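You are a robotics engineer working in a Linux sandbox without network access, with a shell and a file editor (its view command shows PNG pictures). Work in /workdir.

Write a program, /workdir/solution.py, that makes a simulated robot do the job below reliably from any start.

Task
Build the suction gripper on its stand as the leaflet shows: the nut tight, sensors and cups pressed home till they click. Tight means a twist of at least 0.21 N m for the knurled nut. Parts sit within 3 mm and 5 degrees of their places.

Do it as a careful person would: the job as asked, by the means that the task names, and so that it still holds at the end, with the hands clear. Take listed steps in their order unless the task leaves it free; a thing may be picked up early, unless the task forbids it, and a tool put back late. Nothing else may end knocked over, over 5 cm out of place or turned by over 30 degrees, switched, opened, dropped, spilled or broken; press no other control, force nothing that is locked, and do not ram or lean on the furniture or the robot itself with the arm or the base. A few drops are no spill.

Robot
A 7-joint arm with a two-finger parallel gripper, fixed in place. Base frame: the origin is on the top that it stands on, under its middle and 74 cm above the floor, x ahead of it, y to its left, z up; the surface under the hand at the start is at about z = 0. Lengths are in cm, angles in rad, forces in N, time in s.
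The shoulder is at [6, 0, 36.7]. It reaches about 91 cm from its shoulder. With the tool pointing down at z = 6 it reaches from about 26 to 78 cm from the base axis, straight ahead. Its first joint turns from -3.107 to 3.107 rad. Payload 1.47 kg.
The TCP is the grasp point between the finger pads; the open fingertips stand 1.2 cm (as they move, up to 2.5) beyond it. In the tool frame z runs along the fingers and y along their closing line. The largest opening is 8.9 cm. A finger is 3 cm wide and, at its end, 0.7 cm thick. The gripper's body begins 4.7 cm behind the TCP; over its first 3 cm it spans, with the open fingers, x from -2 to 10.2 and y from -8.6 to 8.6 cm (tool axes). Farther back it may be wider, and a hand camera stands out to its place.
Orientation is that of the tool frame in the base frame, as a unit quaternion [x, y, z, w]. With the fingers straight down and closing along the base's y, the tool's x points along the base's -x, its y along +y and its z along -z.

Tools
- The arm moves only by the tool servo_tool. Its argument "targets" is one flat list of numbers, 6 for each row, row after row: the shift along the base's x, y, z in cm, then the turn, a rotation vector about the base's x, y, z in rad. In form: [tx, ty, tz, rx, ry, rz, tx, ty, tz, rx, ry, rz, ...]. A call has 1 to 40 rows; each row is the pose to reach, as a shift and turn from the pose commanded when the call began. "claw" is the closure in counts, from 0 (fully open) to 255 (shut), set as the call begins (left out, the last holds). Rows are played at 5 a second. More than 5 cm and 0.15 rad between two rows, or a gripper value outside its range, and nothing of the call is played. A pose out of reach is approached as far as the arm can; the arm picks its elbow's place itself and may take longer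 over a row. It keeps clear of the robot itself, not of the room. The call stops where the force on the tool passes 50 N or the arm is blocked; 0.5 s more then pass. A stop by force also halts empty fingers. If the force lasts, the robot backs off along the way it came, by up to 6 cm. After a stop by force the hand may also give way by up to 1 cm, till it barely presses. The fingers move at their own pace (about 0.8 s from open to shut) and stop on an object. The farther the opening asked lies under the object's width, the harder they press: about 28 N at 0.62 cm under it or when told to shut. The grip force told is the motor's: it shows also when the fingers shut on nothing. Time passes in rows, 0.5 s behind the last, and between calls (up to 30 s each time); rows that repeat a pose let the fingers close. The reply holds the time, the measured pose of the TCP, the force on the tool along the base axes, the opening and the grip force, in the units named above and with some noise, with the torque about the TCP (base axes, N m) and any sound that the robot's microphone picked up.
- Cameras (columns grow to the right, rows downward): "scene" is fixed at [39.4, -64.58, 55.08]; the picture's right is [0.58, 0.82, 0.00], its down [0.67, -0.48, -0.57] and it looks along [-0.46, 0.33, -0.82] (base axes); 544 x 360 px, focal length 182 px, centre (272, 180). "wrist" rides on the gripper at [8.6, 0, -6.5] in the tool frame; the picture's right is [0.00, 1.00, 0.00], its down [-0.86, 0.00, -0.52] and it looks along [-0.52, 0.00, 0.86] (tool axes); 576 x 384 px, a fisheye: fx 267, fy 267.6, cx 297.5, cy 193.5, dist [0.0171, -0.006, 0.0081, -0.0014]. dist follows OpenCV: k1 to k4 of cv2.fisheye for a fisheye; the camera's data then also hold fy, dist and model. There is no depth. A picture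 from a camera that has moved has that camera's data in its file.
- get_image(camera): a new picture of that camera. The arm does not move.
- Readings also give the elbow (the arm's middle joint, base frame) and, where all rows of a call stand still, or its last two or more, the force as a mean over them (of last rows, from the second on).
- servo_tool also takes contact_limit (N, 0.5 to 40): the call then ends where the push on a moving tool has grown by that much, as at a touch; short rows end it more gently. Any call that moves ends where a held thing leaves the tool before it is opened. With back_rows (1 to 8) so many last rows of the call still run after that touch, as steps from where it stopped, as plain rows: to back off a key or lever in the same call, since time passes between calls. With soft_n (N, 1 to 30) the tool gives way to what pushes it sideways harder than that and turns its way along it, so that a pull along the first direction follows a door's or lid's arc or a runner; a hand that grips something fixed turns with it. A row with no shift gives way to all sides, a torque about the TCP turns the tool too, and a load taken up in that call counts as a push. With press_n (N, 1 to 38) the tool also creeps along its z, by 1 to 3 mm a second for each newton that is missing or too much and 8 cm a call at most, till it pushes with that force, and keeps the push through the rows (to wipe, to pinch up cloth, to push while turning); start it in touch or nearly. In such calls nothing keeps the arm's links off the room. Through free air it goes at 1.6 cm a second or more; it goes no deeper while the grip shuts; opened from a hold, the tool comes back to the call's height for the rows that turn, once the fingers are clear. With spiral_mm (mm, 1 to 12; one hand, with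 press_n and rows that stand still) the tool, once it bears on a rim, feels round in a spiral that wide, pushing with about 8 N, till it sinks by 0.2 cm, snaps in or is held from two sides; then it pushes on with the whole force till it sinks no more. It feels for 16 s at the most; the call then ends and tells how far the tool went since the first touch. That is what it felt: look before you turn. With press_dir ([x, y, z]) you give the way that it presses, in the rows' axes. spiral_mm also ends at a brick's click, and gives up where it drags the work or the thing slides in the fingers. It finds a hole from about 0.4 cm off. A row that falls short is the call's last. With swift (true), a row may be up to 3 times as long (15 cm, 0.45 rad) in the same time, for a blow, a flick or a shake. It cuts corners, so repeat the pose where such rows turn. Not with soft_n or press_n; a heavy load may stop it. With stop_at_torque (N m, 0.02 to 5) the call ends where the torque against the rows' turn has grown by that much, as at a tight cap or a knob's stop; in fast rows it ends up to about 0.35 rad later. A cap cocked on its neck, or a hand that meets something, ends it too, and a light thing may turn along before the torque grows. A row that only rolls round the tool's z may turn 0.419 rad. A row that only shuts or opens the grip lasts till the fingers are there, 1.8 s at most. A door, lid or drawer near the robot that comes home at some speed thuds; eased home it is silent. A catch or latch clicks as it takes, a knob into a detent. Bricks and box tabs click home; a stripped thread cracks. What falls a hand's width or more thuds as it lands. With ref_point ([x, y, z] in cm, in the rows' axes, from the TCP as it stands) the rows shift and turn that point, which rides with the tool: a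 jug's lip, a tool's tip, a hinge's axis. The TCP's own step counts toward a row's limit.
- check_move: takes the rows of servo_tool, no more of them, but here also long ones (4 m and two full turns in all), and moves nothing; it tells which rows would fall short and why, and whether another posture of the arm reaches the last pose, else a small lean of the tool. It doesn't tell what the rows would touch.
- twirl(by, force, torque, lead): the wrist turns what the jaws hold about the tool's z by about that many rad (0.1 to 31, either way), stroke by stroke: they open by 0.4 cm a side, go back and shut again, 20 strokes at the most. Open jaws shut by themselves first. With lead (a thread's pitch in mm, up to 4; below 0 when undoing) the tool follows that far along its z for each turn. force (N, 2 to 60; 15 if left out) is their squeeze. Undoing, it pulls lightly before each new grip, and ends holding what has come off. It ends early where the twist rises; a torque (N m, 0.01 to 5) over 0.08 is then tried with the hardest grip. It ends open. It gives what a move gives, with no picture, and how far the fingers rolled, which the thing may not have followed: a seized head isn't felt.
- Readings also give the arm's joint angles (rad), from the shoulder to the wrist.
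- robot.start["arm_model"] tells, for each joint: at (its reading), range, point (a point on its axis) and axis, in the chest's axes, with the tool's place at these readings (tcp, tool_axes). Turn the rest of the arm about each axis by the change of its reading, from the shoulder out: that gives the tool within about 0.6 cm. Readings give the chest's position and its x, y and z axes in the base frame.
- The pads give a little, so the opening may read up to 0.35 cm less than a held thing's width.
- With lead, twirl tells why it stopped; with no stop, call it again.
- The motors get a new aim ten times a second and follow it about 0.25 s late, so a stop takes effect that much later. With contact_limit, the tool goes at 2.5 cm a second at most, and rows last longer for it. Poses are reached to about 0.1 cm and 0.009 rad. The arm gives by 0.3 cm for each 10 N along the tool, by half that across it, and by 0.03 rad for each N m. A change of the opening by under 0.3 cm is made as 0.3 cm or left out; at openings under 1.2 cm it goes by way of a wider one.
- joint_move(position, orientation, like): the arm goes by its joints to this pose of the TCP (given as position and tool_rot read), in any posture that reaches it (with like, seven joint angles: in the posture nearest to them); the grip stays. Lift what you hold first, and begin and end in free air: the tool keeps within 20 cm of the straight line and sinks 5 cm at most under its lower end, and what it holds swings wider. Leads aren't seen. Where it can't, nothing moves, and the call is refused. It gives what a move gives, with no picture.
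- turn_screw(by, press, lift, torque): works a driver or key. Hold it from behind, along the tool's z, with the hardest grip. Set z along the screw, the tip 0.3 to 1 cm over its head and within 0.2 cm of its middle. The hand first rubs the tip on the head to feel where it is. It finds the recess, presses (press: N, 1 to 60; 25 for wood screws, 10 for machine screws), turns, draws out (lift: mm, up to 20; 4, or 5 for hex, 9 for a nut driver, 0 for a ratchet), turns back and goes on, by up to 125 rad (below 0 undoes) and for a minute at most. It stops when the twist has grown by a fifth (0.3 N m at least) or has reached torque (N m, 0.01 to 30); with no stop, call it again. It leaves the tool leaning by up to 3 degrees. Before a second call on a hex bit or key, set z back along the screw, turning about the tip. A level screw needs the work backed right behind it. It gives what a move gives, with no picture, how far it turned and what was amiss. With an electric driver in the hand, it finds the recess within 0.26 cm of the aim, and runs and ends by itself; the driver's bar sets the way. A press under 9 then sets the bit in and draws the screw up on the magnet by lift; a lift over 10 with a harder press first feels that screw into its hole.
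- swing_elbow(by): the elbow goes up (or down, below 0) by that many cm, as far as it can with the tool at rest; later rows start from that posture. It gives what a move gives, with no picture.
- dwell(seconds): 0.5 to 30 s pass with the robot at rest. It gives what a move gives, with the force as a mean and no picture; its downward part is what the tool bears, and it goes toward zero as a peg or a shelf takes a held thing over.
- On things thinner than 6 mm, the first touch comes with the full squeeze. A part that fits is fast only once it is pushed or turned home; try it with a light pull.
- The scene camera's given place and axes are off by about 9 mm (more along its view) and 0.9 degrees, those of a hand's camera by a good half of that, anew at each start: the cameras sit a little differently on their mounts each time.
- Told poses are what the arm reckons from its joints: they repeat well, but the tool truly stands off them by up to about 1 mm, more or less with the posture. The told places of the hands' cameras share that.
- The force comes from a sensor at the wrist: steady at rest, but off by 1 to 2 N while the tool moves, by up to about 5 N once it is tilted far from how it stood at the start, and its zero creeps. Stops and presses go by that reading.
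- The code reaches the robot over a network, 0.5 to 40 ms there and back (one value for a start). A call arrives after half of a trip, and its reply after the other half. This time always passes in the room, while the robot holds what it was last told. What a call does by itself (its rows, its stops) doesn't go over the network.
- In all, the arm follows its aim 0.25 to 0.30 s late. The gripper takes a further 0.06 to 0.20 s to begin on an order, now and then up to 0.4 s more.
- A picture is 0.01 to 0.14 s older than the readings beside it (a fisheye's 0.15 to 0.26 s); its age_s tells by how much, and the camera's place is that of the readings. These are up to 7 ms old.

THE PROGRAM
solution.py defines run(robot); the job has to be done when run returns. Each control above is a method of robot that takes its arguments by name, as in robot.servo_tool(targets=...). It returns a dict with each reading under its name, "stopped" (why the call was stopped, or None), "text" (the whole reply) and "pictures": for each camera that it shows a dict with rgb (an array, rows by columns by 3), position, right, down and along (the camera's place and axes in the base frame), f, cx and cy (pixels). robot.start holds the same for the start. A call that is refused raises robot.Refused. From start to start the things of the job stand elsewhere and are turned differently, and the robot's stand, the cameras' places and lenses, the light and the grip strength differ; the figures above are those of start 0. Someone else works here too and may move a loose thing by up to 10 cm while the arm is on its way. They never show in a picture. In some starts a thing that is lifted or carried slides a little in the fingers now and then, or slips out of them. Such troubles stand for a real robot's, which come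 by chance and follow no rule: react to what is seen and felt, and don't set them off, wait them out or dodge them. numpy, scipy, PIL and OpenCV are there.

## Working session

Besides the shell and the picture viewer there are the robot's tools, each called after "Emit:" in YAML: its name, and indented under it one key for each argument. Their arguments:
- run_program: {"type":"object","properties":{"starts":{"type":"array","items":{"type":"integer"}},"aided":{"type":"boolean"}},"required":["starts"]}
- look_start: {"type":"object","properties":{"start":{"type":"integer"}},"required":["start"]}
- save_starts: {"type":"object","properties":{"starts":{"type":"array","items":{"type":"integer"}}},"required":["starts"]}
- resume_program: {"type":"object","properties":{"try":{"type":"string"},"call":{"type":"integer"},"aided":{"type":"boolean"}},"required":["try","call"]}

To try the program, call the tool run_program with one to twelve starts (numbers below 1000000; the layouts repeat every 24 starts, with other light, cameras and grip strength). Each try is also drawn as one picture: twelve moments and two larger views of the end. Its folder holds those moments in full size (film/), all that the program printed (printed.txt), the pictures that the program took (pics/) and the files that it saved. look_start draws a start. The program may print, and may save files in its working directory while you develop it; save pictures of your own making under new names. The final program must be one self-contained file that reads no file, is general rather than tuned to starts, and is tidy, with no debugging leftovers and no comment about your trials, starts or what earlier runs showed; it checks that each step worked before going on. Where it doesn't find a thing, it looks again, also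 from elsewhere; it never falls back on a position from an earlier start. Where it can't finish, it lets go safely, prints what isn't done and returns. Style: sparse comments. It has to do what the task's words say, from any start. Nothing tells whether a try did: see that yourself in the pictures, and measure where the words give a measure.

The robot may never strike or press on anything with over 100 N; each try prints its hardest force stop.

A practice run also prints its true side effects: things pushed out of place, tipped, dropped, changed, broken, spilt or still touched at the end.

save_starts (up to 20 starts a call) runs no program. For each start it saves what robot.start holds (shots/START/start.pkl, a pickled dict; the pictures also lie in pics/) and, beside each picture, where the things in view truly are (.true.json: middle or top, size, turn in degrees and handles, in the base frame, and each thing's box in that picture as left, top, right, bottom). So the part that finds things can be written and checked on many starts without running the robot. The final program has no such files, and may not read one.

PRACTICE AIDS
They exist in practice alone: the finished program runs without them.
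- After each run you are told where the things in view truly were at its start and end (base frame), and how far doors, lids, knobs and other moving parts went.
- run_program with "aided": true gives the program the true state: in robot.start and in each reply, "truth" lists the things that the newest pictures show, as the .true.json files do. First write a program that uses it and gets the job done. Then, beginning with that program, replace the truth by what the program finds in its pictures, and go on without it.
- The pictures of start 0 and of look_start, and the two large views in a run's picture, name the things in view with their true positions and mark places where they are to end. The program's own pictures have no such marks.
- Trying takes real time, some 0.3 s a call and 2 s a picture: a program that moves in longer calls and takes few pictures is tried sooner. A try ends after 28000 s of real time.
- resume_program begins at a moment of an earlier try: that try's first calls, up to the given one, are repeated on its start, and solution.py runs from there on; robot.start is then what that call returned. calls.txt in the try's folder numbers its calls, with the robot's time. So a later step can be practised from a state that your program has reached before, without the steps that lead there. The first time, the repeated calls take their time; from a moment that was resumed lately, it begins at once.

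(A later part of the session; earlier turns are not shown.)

```bash
cd /workdir; ls; ls runs | tail -5; wc -l src/*.py; cat runs/016_start0/log.txt | cut -c1-220 | head -250
```

```text
build.sh
pics
runs
shots
solution.py
src
start0
tmp
014_start7
015_start0
015_start1
016_start0
016_start1
  245 src/10_geometry.py
  216 src/20_vision.py
  141 src/30_search.py
  131 src/40_world.py
  207 src/50_arm.py
  173 src/60_plan.py
  374 src/70_job.py
   45 src/base.py
   26 src/exp1.py
   41 src/exp2.py
   53 src/exp3.py
    8 src/exp4.py
   62 src/exp5.py
   20 src/exp6.py
   26 src/x_arm.py
   49 src/x_debug.py
 1817 total
world@31 stand [ 31.42 -32.88  -0.05] yaw -90.0 tilt 0 mount [ 0.32  0.14 -0.11] extent [-58.  60. -41.  37.] leaflet 0.95 lacking ['nut']
    guide [31.03  0.24 -0.01] yaw -90.9 tilt 0 0.79 726 err [-0.1  0.1 -0.1] T0 Y-91.0
    carrier [ 33.6  -17.29  -0.06] yaw 1.1 tilt 0 0.75 678 err [-0.1  0.1 -0.1] T0 Y-179.0
    stem [ 22.68 -36.79  -0.05] yaw 0.0 tilt 0 0.77 323 err [-0.1  0.1 -0.1] T0
    stem [ 41.67 -29.69  -0.05] yaw 0.0 tilt 0 0.77 316 err [-0.   0.1 -0.1] T0
    stem [ 52.33 -55.96  -0.05] yaw 0.0 tilt 0 0.73 247 err [-0.1  0.1 -0.1] T0
    stem [ 10.49 -54.31  -0.05] yaw 0.0 tilt 0 0.50 327 err [-0.1  0.1 -0.1] T0
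    sensor [ 16.31 -65.97  -0.03] yaw 0.0 tilt 0 0.90 266 err [-0.1  0.1 -0.1] T0
    sensor [ 36.52 -40.07  -0.04] yaw 0.0 tilt 0 0.80 286 err [-0.1  0.1 -0.1] T0
    cup [ 43.82 -54.59  -0.07] yaw 0.0 tilt 0 0.96 421 err [-0.1  0.1 -0.1] T0
    cup [ 31.3  -64.3    1.51] yaw 0.0 tilt 0 0.95 245 err [-0.1  0.1 -0.1] T0
    cup [ 42.22 -43.29  -0.06] yaw 0.0 tilt 0 0.90 388 err [-0.1  0.1 -0.1] T0
    cup [ 36.77 -35.79   0.74] yaw -1.8 tilt 77 0.88 378 err [-0.1  0.1 -0.1] T77
world@58 stand [ 31.42 -32.88  -0.05] yaw -90.0 tilt 0 mount [ 0.32  0.14 -0.11] extent [-58.  60. -41.  37.] leaflet 0.93 lacking []
    guide [31.02  0.26 -0.01] yaw -90.9 tilt 0 0.96 686 err [-0.1  0.2 -0.1] T0 Y-91.0
    carrier [ 33.58 -17.28  -0.06] yaw 1.1 tilt 0 0.82 742 err [-0.1  0.1 -0.1] T0 Y-179.0
    stem [ 22.65 -36.8   -0.06] yaw 0.0 tilt 0 0.79 324 err [-0.2  0.1 -0.1] T0
    stem [ 41.66 -29.68  -0.05] yaw 0.0 tilt 0 0.72 316 err [-0.   0.1 -0.1] T0
    stem [ 52.33 -55.95  -0.05] yaw 0.0 tilt 0 0.54 341 err [-0.1  0.2 -0.1] T0
    stem [ 10.48 -54.33  -0.05] yaw 0.0 tilt 0 0.75 333 err [-0.1  0.1 -0.1] T0
    sensor [ 16.28 -65.97  -0.04] yaw 0.0 tilt 0 0.88 293 err [-0.1  0.1 -0.1] T0
    sensor [ 36.51 -40.09  -0.04] yaw 0.0 tilt 0 0.85 287 err [-0.1  0.1 -0.1] T0
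    cup [ 43.82 -54.61  -0.07] yaw 0.0 tilt 0 0.95 420 err [-0.1  0.1 -0.1] T0
    cup [ 31.3  -64.3    1.51] yaw 0.0 tilt 0 0.97 227 err [-0.1  0.1 -0.1] T0
    cup [ 42.21 -43.32  -0.06] yaw 0.0 tilt 0 0.77 372 err [-0.1  0.1 -0.1] T0
    cup [ 36.77 -35.79   0.73] yaw -1.8 tilt 77 0.87 382 err [-0.1  0.1 -0.1] T77
    nut [ 33.03 -32.8    4.42] yaw 5.4 tilt 87 0.79 31 err [ 4.1 18.7  2.1] T0
 take sensor [ 36.51 -40.09  -0.04] yaw 0.0 tilt 0 by [ 36.51 -40.09   4.55] yaw -52.7 tilt 180 open 2.9 cost 0.00 legs 2 [ 14.43 -44.89   4.6 ] yaw -79.4 tilt 180
   seen@62 [ 36.46 -40.1   -0.04] yaw 0.0 tilt 0 score 0.83 73 err [-0.1  0.1 -0.1] T0
   width 1.41 point [ 0.09 -0.02  1.62]
   hold@69 w 1.41 firm [-0.    0.05  0.  ] [-0. -0.  0.] 0.48 21 slid [-0.05  0.07 -0.04] [ 0.  -3.2  0. ] 0.60 18 err [-0.1  0.1 -0.1] T1
     |71 102.5 [14.47, -44.89, 4.59] F [0.1, 0.2, 0.0] w 1.41 ['stopped in row 8: touch']
     |72 103.6 [14.48, -44.87, 4.59] F [0.0, 0.2, 0.2] w 1.41 ['stopped in row 2: touch']
   put down short -0.04
   put@75 [ 14.4  -44.98  -0.  ] yaw -70.9 tilt 0 score 0.72 73 err [-0.2  0.1 -0. ] T0
 take cup [ 36.77 -35.79   0.73] yaw -1.8 tilt 77 by [ 38.37 -35.84   2.54] yaw -1.8 tilt 180 open 4.1 cost 0.12 legs 2 [  5.42 -46.43   2.61] yaw -90.7 tilt 180
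   seen@79 [ 36.7  -35.84   0.73] yaw -1.9 tilt 77 score 0.88 100 err [-0.1  0.  -0.1] T77
   width 2.13 point [-0.01  0.09  1.44]
   hold@86 w 2.13 firm [-0.02  0.11 -0.01] [-0.  0.  0.] 0.22 32 slid [-0.37  0.13  0.08] [ 0.  -3.4  0. ] 0.65 34 err [-0.1 -0.  -0.1] T80
     |88 129.3 [5.59, -46.62, 2.61] F [0.4, -0.1, 0.1] w 2.13 ['stopped in row 9: touch']
   put down short -0.17
   put@91 [  5.44 -45.07   0.78] yaw -89.5 tilt 77 score 0.97 102 err [-0.2  0.2 -0.1] T77
 take carrier [ 33.58 -17.28  -0.06] yaw 1.1 tilt 0 by [ 33.58 -17.28   2.48] yaw 1.1 tilt 180 open 5.1 cost 0.09 legs 2 False
   seen@96 [ 33.56 -17.37  -0.06] yaw 1.1 tilt 0 score 0.80 153 err [-0.1  0.  -0.1] T0 Y-179.0
   width 3.61 point [0.05 0.   2.09]
   hold@104 w 3.61 firm [ 0.01  0.13 -0.  ] [-0.  -0.1 -0. ] 0.90 104 slid [ 0.01  0.14 -0.01] [-0.  -0.2 -0. ] 0.91 104 err [-0.2  0.1 -0.1] T0 Y90.0
   base moved [-0.07 -0.01  0.  ] 0.11 score 0.72 72
     |107 159.5 [31.57, -32.85, 8.74] F [0.4, -0.1, -2.3] w 3.61 ['stopped in row 22: touch']
   sink short 0.00 off [ 0.07 -0.01]
   confirm carrier [ 0.06 -0.   -0.  ] score 0.91 109
   mounted@110 [ 31.42 -32.89   6.15] yaw -89.9 tilt 0 score 0.91 109 err [-0.1  0.1 -0. ] T0 Y90.0
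 take stem [ 22.65 -36.8   -0.06] yaw 0.0 tilt 0 by [ 22.65 -36.8    5.72] yaw -50.7 tilt 180 open 2.3 cost 0.04 legs 2 False
   seen@115 [ 22.63 -36.82  -0.06] yaw 0.0 tilt 0 score 0.74 81 err [-0.2  0.1 -0.1] T0
   width 0.8 point [-0.05  0.    1.41]
   hold@122 w 0.8 firm [0.04 0.15 0.01] [-0.  0. -0.] 0.86 21 slid [-0.13  0.15  0.22] [-0.  -2.2 -0. ] 0.77 21 err [-0.1  0.1 -0.1] T0
   base moved [-0.02  0.   -0.02] -0.00 score 0.84 131
     |125 182.8 [27.34, -27.48, 12.01] F [0.2, -0.2, 2.3] w 0.8 ['stopped in row 8: touch']
   sink short -0.01 off [-0.01 -0.09]
   confirm stem [ 0.01 -0.08 -0.01] score 0.77 56
   mounted@128 [ 27.2  -27.48   6.2 ] yaw -89.9 tilt 0 score 0.77 56 err [-0.1  0.1 -0.2] T0
 take stem [ 41.66 -29.68  -0.05] yaw 0.0 tilt 0 by [ 41.66 -29.68   5.73] yaw -39.8 tilt 180 open 2.3 cost 0.00 legs 2 False
   seen@132 [ 41.62 -29.7   -0.05] yaw 0.0 tilt 0 score 0.75 82 err [-0.1  0.1 -0.1] T0
   width 0.8 point [ 0.02 -0.02  1.38]
   hold@139 w 0.8 firm [0.02 0.11 0.01] [-0. -0.  0.] 0.85 21 slid [-0.17  0.11  0.19] [-0.  -2.5  0. ] 0.77 19 err [-0.1  0.1 -0. ] T0
   base moved [ 0.03 -0.02  0.01] 0.29 score 0.85 108
     |142 205.1 [35.81, -27.45, 12.0] F [-0.3, -0.1, 2.1] w 0.8 ['stopped in row 8: touch']
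   sink short -0.00 off [ 0.1 -0.1]
   confirm stem [ 0.04 -0.1  -0.01] score 0.76 56
   mounted@145 [ 35.64 -27.48   6.21] yaw -89.7 tilt 0 score 0.76 56 err [-0.2  0.1 -0.2] T0
 take stem [ 10.48 -54.33  -0.05] yaw 0.0 tilt 0 by [ 10.48 -54.33   5.73] yaw -85.3 tilt 180 open 2.3 cost 0.00 legs 2 False
   seen@149 [ 10.47 -54.31  -0.05] yaw 0.0 tilt 0 score 0.71 84 err [-0.1  0.1 -0.1] T0
   width 0.8 point [-0.05  0.    1.39]
   hold@156 w 0.8 firm [-0.04  0.1  -0.01] [-0. -0. -0.] 0.89 16 slid [-0.21  0.1   0.15] [-0.  -2.2 -0. ] 0.81 16 err [-0.1  0.1 -0. ] T1
   base moved [-0.03  0.04  0.02] -1.05 score 0.92 96
     |159 230.0 [27.23, -38.43, 12.02] F [0.3, -0.1, 1.6] w 0.8 ['stopped in row 8: touch']
   sink short -0.00 off [ 0.02 -0.03]
   confirm stem [-0.02 -0.07 -0.01] score 0.72 53
   mounted@162 [ 27.11 -38.38   6.23] yaw -90.7 tilt 0 score 0.72 53 err [-0.2  0.1 -0.1] T0
 take stem [ 52.33 -55.95  -0.05] yaw 0.0 tilt 0 by [ 51.84 -56.17   5.62] yaw -155.4 tilt 157 open 2.3 cost 1.53 legs 2 [  0.38 -54.42   5.67] yaw -95.9 tilt 157
   seen@166 [ 52.36 -55.93  -0.05] yaw 0.0 tilt 0 score 0.73 88 err [-0.   0.2 -0.1] T0
   width 0.8 point [-0.  -0.   1.4]
   hold@173 w 0.8 firm [-0.07  0.16 -0.01] [-0. -0. -0.] 0.76 37 slid [-0.23  0.16  0.05] [-0.1 -4.5  0. ] 0.94 36 err [-0.1  0.  -0. ] T0
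     |175 258.8 [0.53, -54.24, 5.68] F [0.4, 0.3, 0.5] w 0.8 ['stopped in row 8: touch']
     |176 259.9 [0.53, -54.23, 5.68] F [0.1, -0.1, 0.2] w 0.8 ['stopped in row 2: touch']
   put down short -0.01
   put@179 [  0.41 -54.02  -0.  ] yaw 164.6 tilt 0 score 0.80 87 err [-0.2  0.1 -0.1] T0
 take stem [  0.41 -54.02  -0.  ] yaw 164.6 tilt 0 by [  0.41 -54.02   5.77] yaw -95.9 tilt 180 open 2.3 cost 0.00 legs 2 False
   seen@184 [  0.37 -54.09  -0.01] yaw 164.6 tilt 0 score 0.76 82 err [-0.2  0.  -0.1] T0
   width 0.8 point [ 0.07 -0.05  1.4 ]
   hold@191 w 0.8 firm [-0.05  0.12 -0.01] [-0. -0. -0.] 0.61 18 slid [-0.3   0.14  0.23] [ 0.  -2.1 -0. ] 0.75 20 err [-0.1  0.  -0. ] T0
   base moved [0.01 0.02 0.01] 0.05 score 0.90 83
     |194 283.1 [35.61, -38.46, 12.09] F [-0.3, -0.5, 1.5] w 0.8 ['stopped in row 8: touch']
     |195 284.2 [35.6, -38.44, 12.09] F [0.1, 0.0, 1.8] w 0.8 ['stopped in row 2: touch']
     |196 285.4 [35.6, -38.44, 12.09] F [-0.1, 0.2, 2.1] w 0.8 ['stopped in row 2: touch']
   sink short 0.06 off [-0.05 -0.06]
   confirm stem [-0.03 -0.04 -0.01] score 0.78 58
   mounted@199 [ 35.51 -38.44   6.24] yaw -90.7 tilt 0 score 0.78 58 err [-0.1  0.1 -0.1] T0
 take guide [31.02  0.26 -0.01] yaw -90.9 tilt 0 by [31.02  0.26  2.54] yaw 89.1 tilt 180 open 5.1 cost 0.23 legs 2 False
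   seen@203 [31.05  0.18 -0.03] yaw -90.9 tilt 0 score 0.96 156 err [-0.   0.1 -0.1] T0 Y-91.0
   width 3.61 point [-0.02 -0.02  2.18]
   hold@211 w 3.61 firm [-0.15  0.14 -0.03] [-0.  -0.   0.1] 0.85 104 slid [-0.16  0.14 -0.05] [-0.  -0.1  0. ] 0.87 105 err [-0.1  0.1 -0.1] T0 Y89.0
   base moved [-0.02  0.02 -0.02] 0.00 score 0.80 45
     |214 312.8 [31.55, -32.97, 14.28] F [0.4, -0.4, -0.1] w 3.61 ['stopped in row 8: touch']
     |215 313.9 [31.47, -33.07, 14.24] F [0.8, -0.3, -2.0] w 3.61 ['stopped in row 3: touch']
     |216 316.9 [31.48, -32.97, 11.75] F [0.9, -0.5, 0.1] w 3.61 ['stopped in row 12: touch']
   sink short 0.65 off [-0.04  0.03]
     |217 319.2 [31.6, -32.97, 11.13] F [-0.2, 0.1, 0.2] w 3.61 ['the tool went since the first touch: [0.1, 0.02, -0.65]', 'stopped in row 3: it sank and bears again, or is held from two sides; the commanded pose is now
     |218 320.2 [31.61, -33.0, 11.13] F [0.4, -0.5, 0.0] w 3.61 ['stopped in row 2: touch']
   sink short 0.03 off [0.09 0.  ]
   confirm guide [ 0.08  0.02 -0.01] score 0.91 109
   mounted@221 [ 31.47 -32.82   8.55] yaw -90.7 tilt 0 score 0.91 109 err [-0.1  0.2 -0.2] T0 Y89.0
## no nut can be gripped; trying again
world@250 stand [ 31.36 -32.89  -0.04] yaw -89.9 tilt 0 mount [ 0.32  0.14 -0.11] extent [-58.  60. -41.  37.] leaflet 0.95 lacking []
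    sensor [ 16.28 -65.97  -0.04] yaw 0.0 tilt 0 0.88 292 err [-0.1  0.1 -0.1] T0
    cup [ 43.84 -54.6   -0.08] yaw 0.0 tilt 0 0.98 317 err [-0.1  0.1 -0.1] T0
    cup [ 31.3  -64.31   1.5 ] yaw 0.0 tilt 0 0.85 141 err [-0.1  0.1 -0.1] T0
    cup [ 42.23 -43.3   -0.08] yaw 0.0 tilt 0 0.94 386 err [-0.1  0.1 -0.1] T0
    sensor [ 14.44 -45.    -0.01] yaw -70.9 tilt 0 0.86 298 err [-0.2  0.1 -0. ] T0
    cup [ 67.   -89.58   0.75] yaw -164.4 tilt 77 0.51 97 err [ 22.1 -35.2  -0.1] T0
    nut [ 29.55 -51.44   1.5 ] yaw 0.0 tilt 0 0.70 256 err [-0.1  0.1 -0.1] T0
 take nut [ 29.55 -51.44   1.5 ] yaw 0.0 tilt 0 by [ 29.55 -51.44   4.28] yaw -65.4 tilt 180 open 4.2 cost 0.37 legs 2 False
   seen@254 [ 29.51 -51.39   1.49] yaw 0.0 tilt 0 score 0.84 64 err [-0.2  0.1 -0.1] T0
   width 2.77 point [-0.02  0.02  1.73]
   hold@262 w 2.77 firm [0.04 0.14 0.01] [ 0. -0. -0.] 0.99 26 slid [ 0.06  0.14 -0.  ] [ 0.  -0.4 -0. ] 1.00 26 err [-0.2  0.1 -0.1] T1
   base moved [-0.03  0.02 -0.01] -0.02 score 0.83 87
     |265 388.8 [31.61, -32.77, 13.31] F [0.4, -0.1, -0.8] w 2.74 ['stopped in row 5: touch']
     |266 390.2 [31.51, -32.78, 12.78] F [-0.5, -0.5, 0.0] w 2.74 ['stopped in row 4: touch']
     |267 391.2 [31.52, -32.78, 12.78] F [-0.4, -0.4, 0.0] w 2.74 ['stopped in row 2: touch']
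   sink short 0.71 off [-0.06  0.01]
     |270 456.9 [31.51, -32.98, 12.56] F [0.4, -0.2, -0.4] w 4.07 ['fingers rolled: 18.5', 'strokes: 7']
     |271 517.3 [31.49, -33.02, 12.21] F [0.2, 0.0, -0.3] w 4.07 ['fingers rolled: 15.708', 'strokes: 6']
     |272 552.5 [31.5, -32.99, 12.04] F [0.2, -0.2, -0.1] w 4.07 ['fingers rolled: 3.962', 'strokes: 4', 'stopped: the twist at the wrist rose to the torque asked for']
     |273 564.2 [31.51, -33.0, 12.03] F [0.1, 0.0, -0.3] w 3.95 ['fingers rolled: 0.017', 'strokes: 2', 'stopped: the twist at the wrist rose to the torque asked for']
   confirm nut [-0.07 -0.1  -0.  ] score 0.88 23
   mounted@275 [ 31.36 -32.9    9.33] yaw -90.7 tilt 0 score 0.88 23 err [-0.1  0.1 -0. ] T0
 take sensor [ 14.44 -45.    -0.01] yaw -70.9 tilt 0 by [ 14.44 -45.     4.59] yaw -79.4 tilt 180 open 2.9 cost 0.00 legs 2 False
   seen@280 [ 14.43 -45.02  -0.01] yaw -70.9 tilt 0 score 0.74 72 err [-0.2  0.1 -0. ] T0
   width 1.41 point [ 0.   -0.06  1.6 ]
   hold@288 w 1.41 firm [0.02 0.12 0.01] [-0. -0. -0.] 0.55 21 slid [ 0.05  0.12 -0.09] [-0.  -2.8  0. ] 0.78 20 err [-0.1  0.1 -0. ] T0
   base moved [ 0.02 -0.02  0.03] -0.02 score 0.92 100
     |291 588.0 [31.67, -27.15, 13.18] F [0.0, -0.5, 0.0] w 1.41 ['stopped in row 9: touch']
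     |292 589.0 [31.68, -27.14, 13.18] F [0.0, -1.1, 0.6] w 1.41 ['stopped in row 3: touch']
     |293 590.2 [31.68, -27.14, 13.18] F [-0.1, -1.0, 1.0] w 1.41 ['stopped in row 3: touch']
   sink short 0.28 off [ 0.04 -0.1 ]
     |296 593.0 [31.67, -27.18, 13.03] F [-4.2, 1.7, 15.4] w 1.41 ['heard: snap']
   press True [-4.2  1.7 15.4] 13.03
   confirm sensor [-0.02 -0.04 -0.  ] score 0.93 28
   mounted@300 [ 31.5  -27.36   8.4 ] yaw -90.7 tilt 0 score 0.93 28 err [-0.2  0.1 -0. ] T0
 take sensor [ 16.28 -65.97  -0.04] yaw 0.0 tilt 0 by [ 16.28 -65.97   4.56] yaw -81.1 tilt 180 open 2.9 cost 0.00 legs 2 False
   seen@304 [ 16.21 -65.96  -0.04] yaw 0.0 tilt 0 score 0.78 72 err [-0.2  0.1 -0.1] T0
   width 1.41 point [ 0.04 -0.01  1.55]
   hold@311 w 1.41 firm [0. 0. 0.] [-0.  0. -0.] 0.00 0 slid [0. 0. 0.] [-0.  0. -0.] 0.00 0 err [-0.   0.2 -0.1] T1
   base moved [ 0.01 -0.   -0.  ] -0.04 score 0.90 52
     |314 618.5 [31.46, -38.3, 13.35] F [1.7, 0.2, -0.5] w 1.41 ['stopped in row 8: touch']
     |315 619.6 [31.45, -38.31, 13.21] F [1.4, 0.1, -0.6] w 1.41 ['stopped in row 3: touch']
     |316 620.8 [31.46, -38.29, 13.02] F [1.4, -0.2, 0.1] w 1.41 ['stopped in row 3: touch']
   sink short 0.07 off [0.07 0.  ]
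     |320 624.6 [31.5, -38.28, 12.9] F [-1.4, 8.1, 17.9] w 1.41 ['heard: snap']
   press True [-1.4  8.1 17.9] 12.9
   confirm sensor [0. 0. 0.] score 0.00 0
   mounted@324 [ 31.39 -38.33   8.4 ] yaw -90.8 tilt 0 score 0.00 0 err [-0.1  0.2 -0. ] T0
   confirm sensor [0. 0. 0.] score 0.00 0
   mounted@327 [ 31.39 -38.33   8.4 ] yaw -90.8 tilt 0 score 0.00 0 err [-0.1  0.2 -0. ] T0
   confirm sensor [0. 0. 0.] score 0.00 0
   mounted@330 [ 31.39 -38.33   8.4 ] yaw -90.8 tilt 0 score 0.00 0 err [-0.1  0.2 -0. ] T0
## the sensor is not in its seat; trying again
world@359 stand [ 31.36 -32.89  -0.04] yaw -89.9 tilt 0 mount [ 0.32  0.14 -0.11] extent [-58.  60. -41.  37.] leaflet 0.92 lacking []
    cup [ 43.82 -54.61  -0.08] yaw 0.0 tilt 0 0.98 422 err [-0.1  0.1 -0.1] T0
    cup [ 31.3  -64.33   1.49] yaw 0.0 tilt 0 0.77 249 err [-0.1  0.1 -0.1] T0
    cup [ 42.22 -43.3   -0.07] yaw 0.0 tilt 0 0.95 391 err [-0.1  0.1 -0.1] T0
    cup [  5.48 -45.1    0.74] yaw -89.3 tilt 77 0.68 385 err [-0.1  0.1 -0.1] T77
    sensor [ 31.37 -38.73   8.43] yaw 178.7 tilt 6 0.89 58 err [-0.1 -0.  -0. ] T0
 take sensor [ 31.37 -38.73   8.43] yaw 178.7 tilt 6 by [ 31.39 -38.66  13.04] yaw -103.3 tilt 174 open 2.9 cost 0.83 legs 2 False
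   seen@363 [ 34.19 -38.44  10.39] yaw -5.1 tilt 95 score 0.61 11 err [ 0.7  0.2 -0.2] T0
 take sensor [ 34.19 -38.44  10.39] yaw -5.1 tilt 95 by [ 31.48 -38.19  12.4 ] yaw 174.9 tilt 146 open 2.9 cost 5.31 legs 2 [ 14.03 -48.71   2.67] yaw -80.6 tilt 119
   seen@367 [ 28.97 -38.3    9.9 ] yaw -3.8 tilt 74 score 0.60 24 err [-0.6  0.1  0. ] T0
 take sensor [ 28.97 -38.3    9.9 ] yaw -3.8 tilt 74 by [ 32.   -38.5   12.32] yaw -3.8 tilt 174 open 2.9 cost 1.57 legs 2 [  6.93 -55.01   3.59] yaw 2.5 tilt 112
   seen@371 [ 31.94 -38.53   9.36] yaw 0.0 tilt 0 score 0.89 6 err [ 0.4 -0.   0.9] T0
 take sensor [ 31.94 -38.53   9.36] yaw 0.0 tilt 0 by [ 31.94 -38.53  13.96] yaw -71.1 tilt 180 open 2.9 cost 0.04 legs 2 [ 14.4  -50.93   4.6 ] yaw -80.6 tilt 180
## the sensor is not where it was; trying again
world@404 stand [ 31.36 -32.89  -0.04] yaw -89.9 tilt 0 mount [ 0.32  0.14 -0.11] extent [-58.  60. -41.  37.] leaflet 0.90 lacking []
    cup [ 43.85 -54.61  -0.09] yaw 0.0 tilt 0 0.75 429 err [-0.1  0.1 -0.1] T0
    cup [ 31.29 -64.3    1.49] yaw 0.0 tilt 0 0.96 224 err [-0.1  0.1 -0.1] T0
    cup [ 42.23 -43.33  -0.06] yaw 0.0 tilt 0 0.83 343 err [-0.1  0.1 -0.1] T0
    cup [  5.46 -45.09   0.74] yaw -89.2 tilt 77 0.81 385 err [-0.1  0.1 -0.1] T77
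    sensor [ 31.95 -38.1    8.49] yaw 179.0 tilt 10 0.75 53 err [0.2 0.2 0. ] T0
 take sensor [ 31.95 -38.1    8.49] yaw 179.0 tilt 10 by [ 31.78 -38.19  13.12] yaw 27.3 tilt 170 open 2.9 cost 1.13 legs 2 False
   seen@408 [ 31.98 -38.09   8.49] yaw 179.8 tilt 10 score 0.73 16 err [0.2 0.2 0. ] T0
   width 1.41 point [-0.63 -0.12  1.7 ]
     |412 754.0 [31.76, -38.14, 18.08] F [0.1, -0.3, -0.6] w 1.41 ['heard: pop']
   hold@415 w 1.41 firm [ 0. -0.  0.] [ 0. -0. -0.] 0.00 0 slid [ 0. -0.  0.] [ 0. -0. -0.] 0.00 0 err [ 0.  -0.2  0. ] T10
   base moved [-0.02  0.   -0.01] 0.03 score 0.88 57
     |418 762.3 [31.37, -38.96, 14.27] F [-0.1, -0.5, 0.6] w 1.41 ['stopped in row 5: touch']
     |419 763.4 [31.37, -38.97, 14.27] F [0.2, -0.5, 0.0] w 1.41 ['stopped in row 3: touch']
     |420 764.4 [31.37, -38.97, 14.27] F [0.1, -0.4, 0.1] w 1.41 ['stopped in row 2: touch']
   sink short 1.18 off [-0.   -0.02]
     |421 781.5 [31.33, -39.02, 14.05] F [2.0, 2.1, 6.1] w 1.41 ['the tool went since the first touch: [-0.05, -0.06, -0.23]']
     |422 782.5 [31.24, -39.08, 14.06] F [1.3, 0.0, 1.1] w 1.41 ['stopped in row 2: touch']
     |423 783.5 [31.22, -39.07, 14.06] F [0.1, -0.2, 0.5] w 1.41 ['stopped in row 2: touch']
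     |424 784.5 [31.22, -39.07, 14.06] F [0.1, -0.2, 0.1] w 1.41 ['stopped in row 2: touch']
   sink short 0.97 off [-0.15 -0.12]
   press False [-4.4 -0.1 35.6] 13.47
   hold@440 w 1.37 firm [-0. -0. -0.] [-0. -0.  0.] 0.00 0 slid [-0. -0. -0.] [-0. -0.  0.] 0.00 0 err [-0.  -0.4 -0.5] T29
   base moved [ 0.03 -0.03 -0.  ] -0.05 score 0.87 57
     |443 803.5 [31.46, -38.95, 13.81] F [-0.1, 0.2, 0.8] w 1.37 ['stopped in row 7: touch']
     |444 804.6 [31.47, -38.98, 13.82] F [0.2, -0.4, 0.0] w 1.37 ['stopped in row 3: touch']
     |445 805.6 [31.45, -38.94, 13.81] F [-0.2, 0.2, 0.2] w 1.37 ['stopped in row 2: touch']
   sink short 0.72 off [0.05 0.04]
   press False [-7.4  9.2 34.2] 13.73
   hold@457 w 1.37 firm [ 0. -0.  0.] [ 0.  0. -0.] 0.00 0 slid [ 0. -0.  0.] [ 0.  0. -0.] 0.00 0 err [-0.  -0.4 -0.5] T32
   base moved [-0.02  0.02  0.01] 0.11 score 0.87 57
     |460 820.9 [31.35, -38.95, 13.76] F [-0.3, 0.3, 0.6] w 1.37 ['stopped in row 7: touch']
     |461 821.9 [31.38, -39.0, 13.78] F [-0.1, -0.5, 0.1] w 1.37 ['stopped in row 2: touch']
     |462 822.9 [31.37, -38.99, 13.78] F [-0.3, 0.0, 0.1] w 1.37 ['stopped in row 2: touch']
   sink short 0.68 off [-0.02 -0.03]
   press False [-8.6  9.4 34.6] 13.71
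## the sensor does not go in; trying again
   hold@476 w 1.37 firm [ 0.02 -0.03  0.01] [-0. -0.  0.] 0.11 19 slid [0.06 0.04 0.06] [0.  0.6 0. ] 0.33 15 err [ 0.1 -0.4 -0.5] T34
   put down short -0.35
## the sensor is not where it was; trying again
world@510 stand [ 31.36 -32.89  -0.04] yaw -89.9 tilt 0 mount [ 0.32  0.14 -0.11] extent [-58.  60. -41.  37.] leaflet 0.94 lacking []
    cup [ 43.84 -54.59  -0.09] yaw 0.0 tilt 0 0.96 315 err [-0.1  0.1 -0.1] T0
    cup [ 31.31 -64.31   1.48] yaw 0.0 tilt 0 0.89 141 err [-0.1  0.1 -0.1] T0
    cup [ 42.23 -43.29  -0.06] yaw 0.0 tilt 0 0.95 385 err [-0.1  0.1 -0.1] T0
    sensor [ 14.21 -44.08   1.01] yaw 101.0 tilt 95 0.62 304 err [-0.1  0.  -0.1] T96
    cup [ 66.91 -89.34   0.75] yaw -158.5 tilt 77 0.52 101 err [ 22.  -35.   -0.1] T0
 take sensor [ 14.21 -44.08   1.01] yaw 101.0 tilt 95 by [ 14.73 -46.75   3.02] yaw -79.0 tilt 146 open 2.9 cost 3.52 legs 2 [  8.3  -51.7    2.67] yaw -87.4 tilt 119
   seen@514 [ 14.18 -43.91   1.  ] yaw 100.4 tilt 95 score 0.75 71 err [-0.2  0.2 -0.1] T96
   width 1.86
## the grip on the sensor failed; trying again
world@548 stand [ 31.36 -32.89  -0.04] yaw -89.9 tilt 0 mount [ 0.32  0.14 -0.11] extent [-58.  60. -41.  37.] leaflet 0.92 lacking []
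    cup [ 43.84 -54.6   -0.08] yaw 0.0 tilt 0 0.97 420 err [-0.1  0.1 -0.1] T0
    cup [ 31.31 -64.33   1.48] yaw 0.0 tilt 0 0.77 249 err [-0.1  0.1 -0.1] T0
    cup [ 42.23 -43.28  -0.06] yaw 0.0 tilt 0 0.94 391 err [-0.1  0.1 -0.1] T0
    sensor [ 14.24 -44.06   1.  ] yaw 99.8 tilt 95 0.71 292 err [-0.1  0.  -0.1] T96
    cup [  5.48 -45.1    0.75] yaw -89.4 tilt 77 0.68 386 err [-0.1  0.1 -0.1] T77
 take sensor [ 14.24 -44.06   1.  ] yaw 99.8 tilt 95 by [ 14.71 -46.74   3.01] yaw -80.2 tilt 146 open 2.9 cost 3.67 legs 2 [  8.31 -52.7    2.67] yaw -87.5 tilt 119
   seen@552 [ 14.18 -43.94   0.99] yaw 99.9 tilt 95 score 0.71 70 err [-0.2  0.2 -0.1] T96
   width 1.86
## the grip on the sensor failed; trying again
world@587 stand [ 31.36 -32.89  -0.04] yaw -89.9 tilt 0 mount [ 0.32  0.14 -0.11] extent [-58.  60. -41.  37.] leaflet 0.90 lacking []
    cup [ 43.81 -54.61  -0.08] yaw 0.0 tilt 0 0.77 425 err [-0.1  0.1 -0.1] T0
    cup [ 31.28 -64.3    1.49] yaw 0.0 tilt 0 0.95 210 err [-0.1  0.1 -0.1] T0
    cup [ 42.21 -43.33  -0.04] yaw 0.0 tilt 0 0.90 345 err [-0.1  0.1 -0. ] T0
    cup [  5.45 -45.08   0.74] yaw -88.7 tilt 77 0.85 386 err [-0.1  0.2 -0.1] T77
    sensor [ 14.1  -44.11   0.99] yaw 101.4 tilt 95 0.48 295 err [-0.1  0.1 -0.1] T96
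 take sensor [ 14.1  -44.11   0.99] yaw 101.4 tilt 95 by [ 14.64 -46.78   3.01] yaw -78.6 tilt 146 open 2.9 cost 3.69 legs 2 [  8.31 -52.7    2.67] yaw -87.5 tilt 119
   seen@591 [ 14.1  -43.97   0.99] yaw 101.0 tilt 95 score 0.74 70 err [-0.1  0.2 -0.1] T96
   width 1.86
## the grip on the sensor failed; trying again
```

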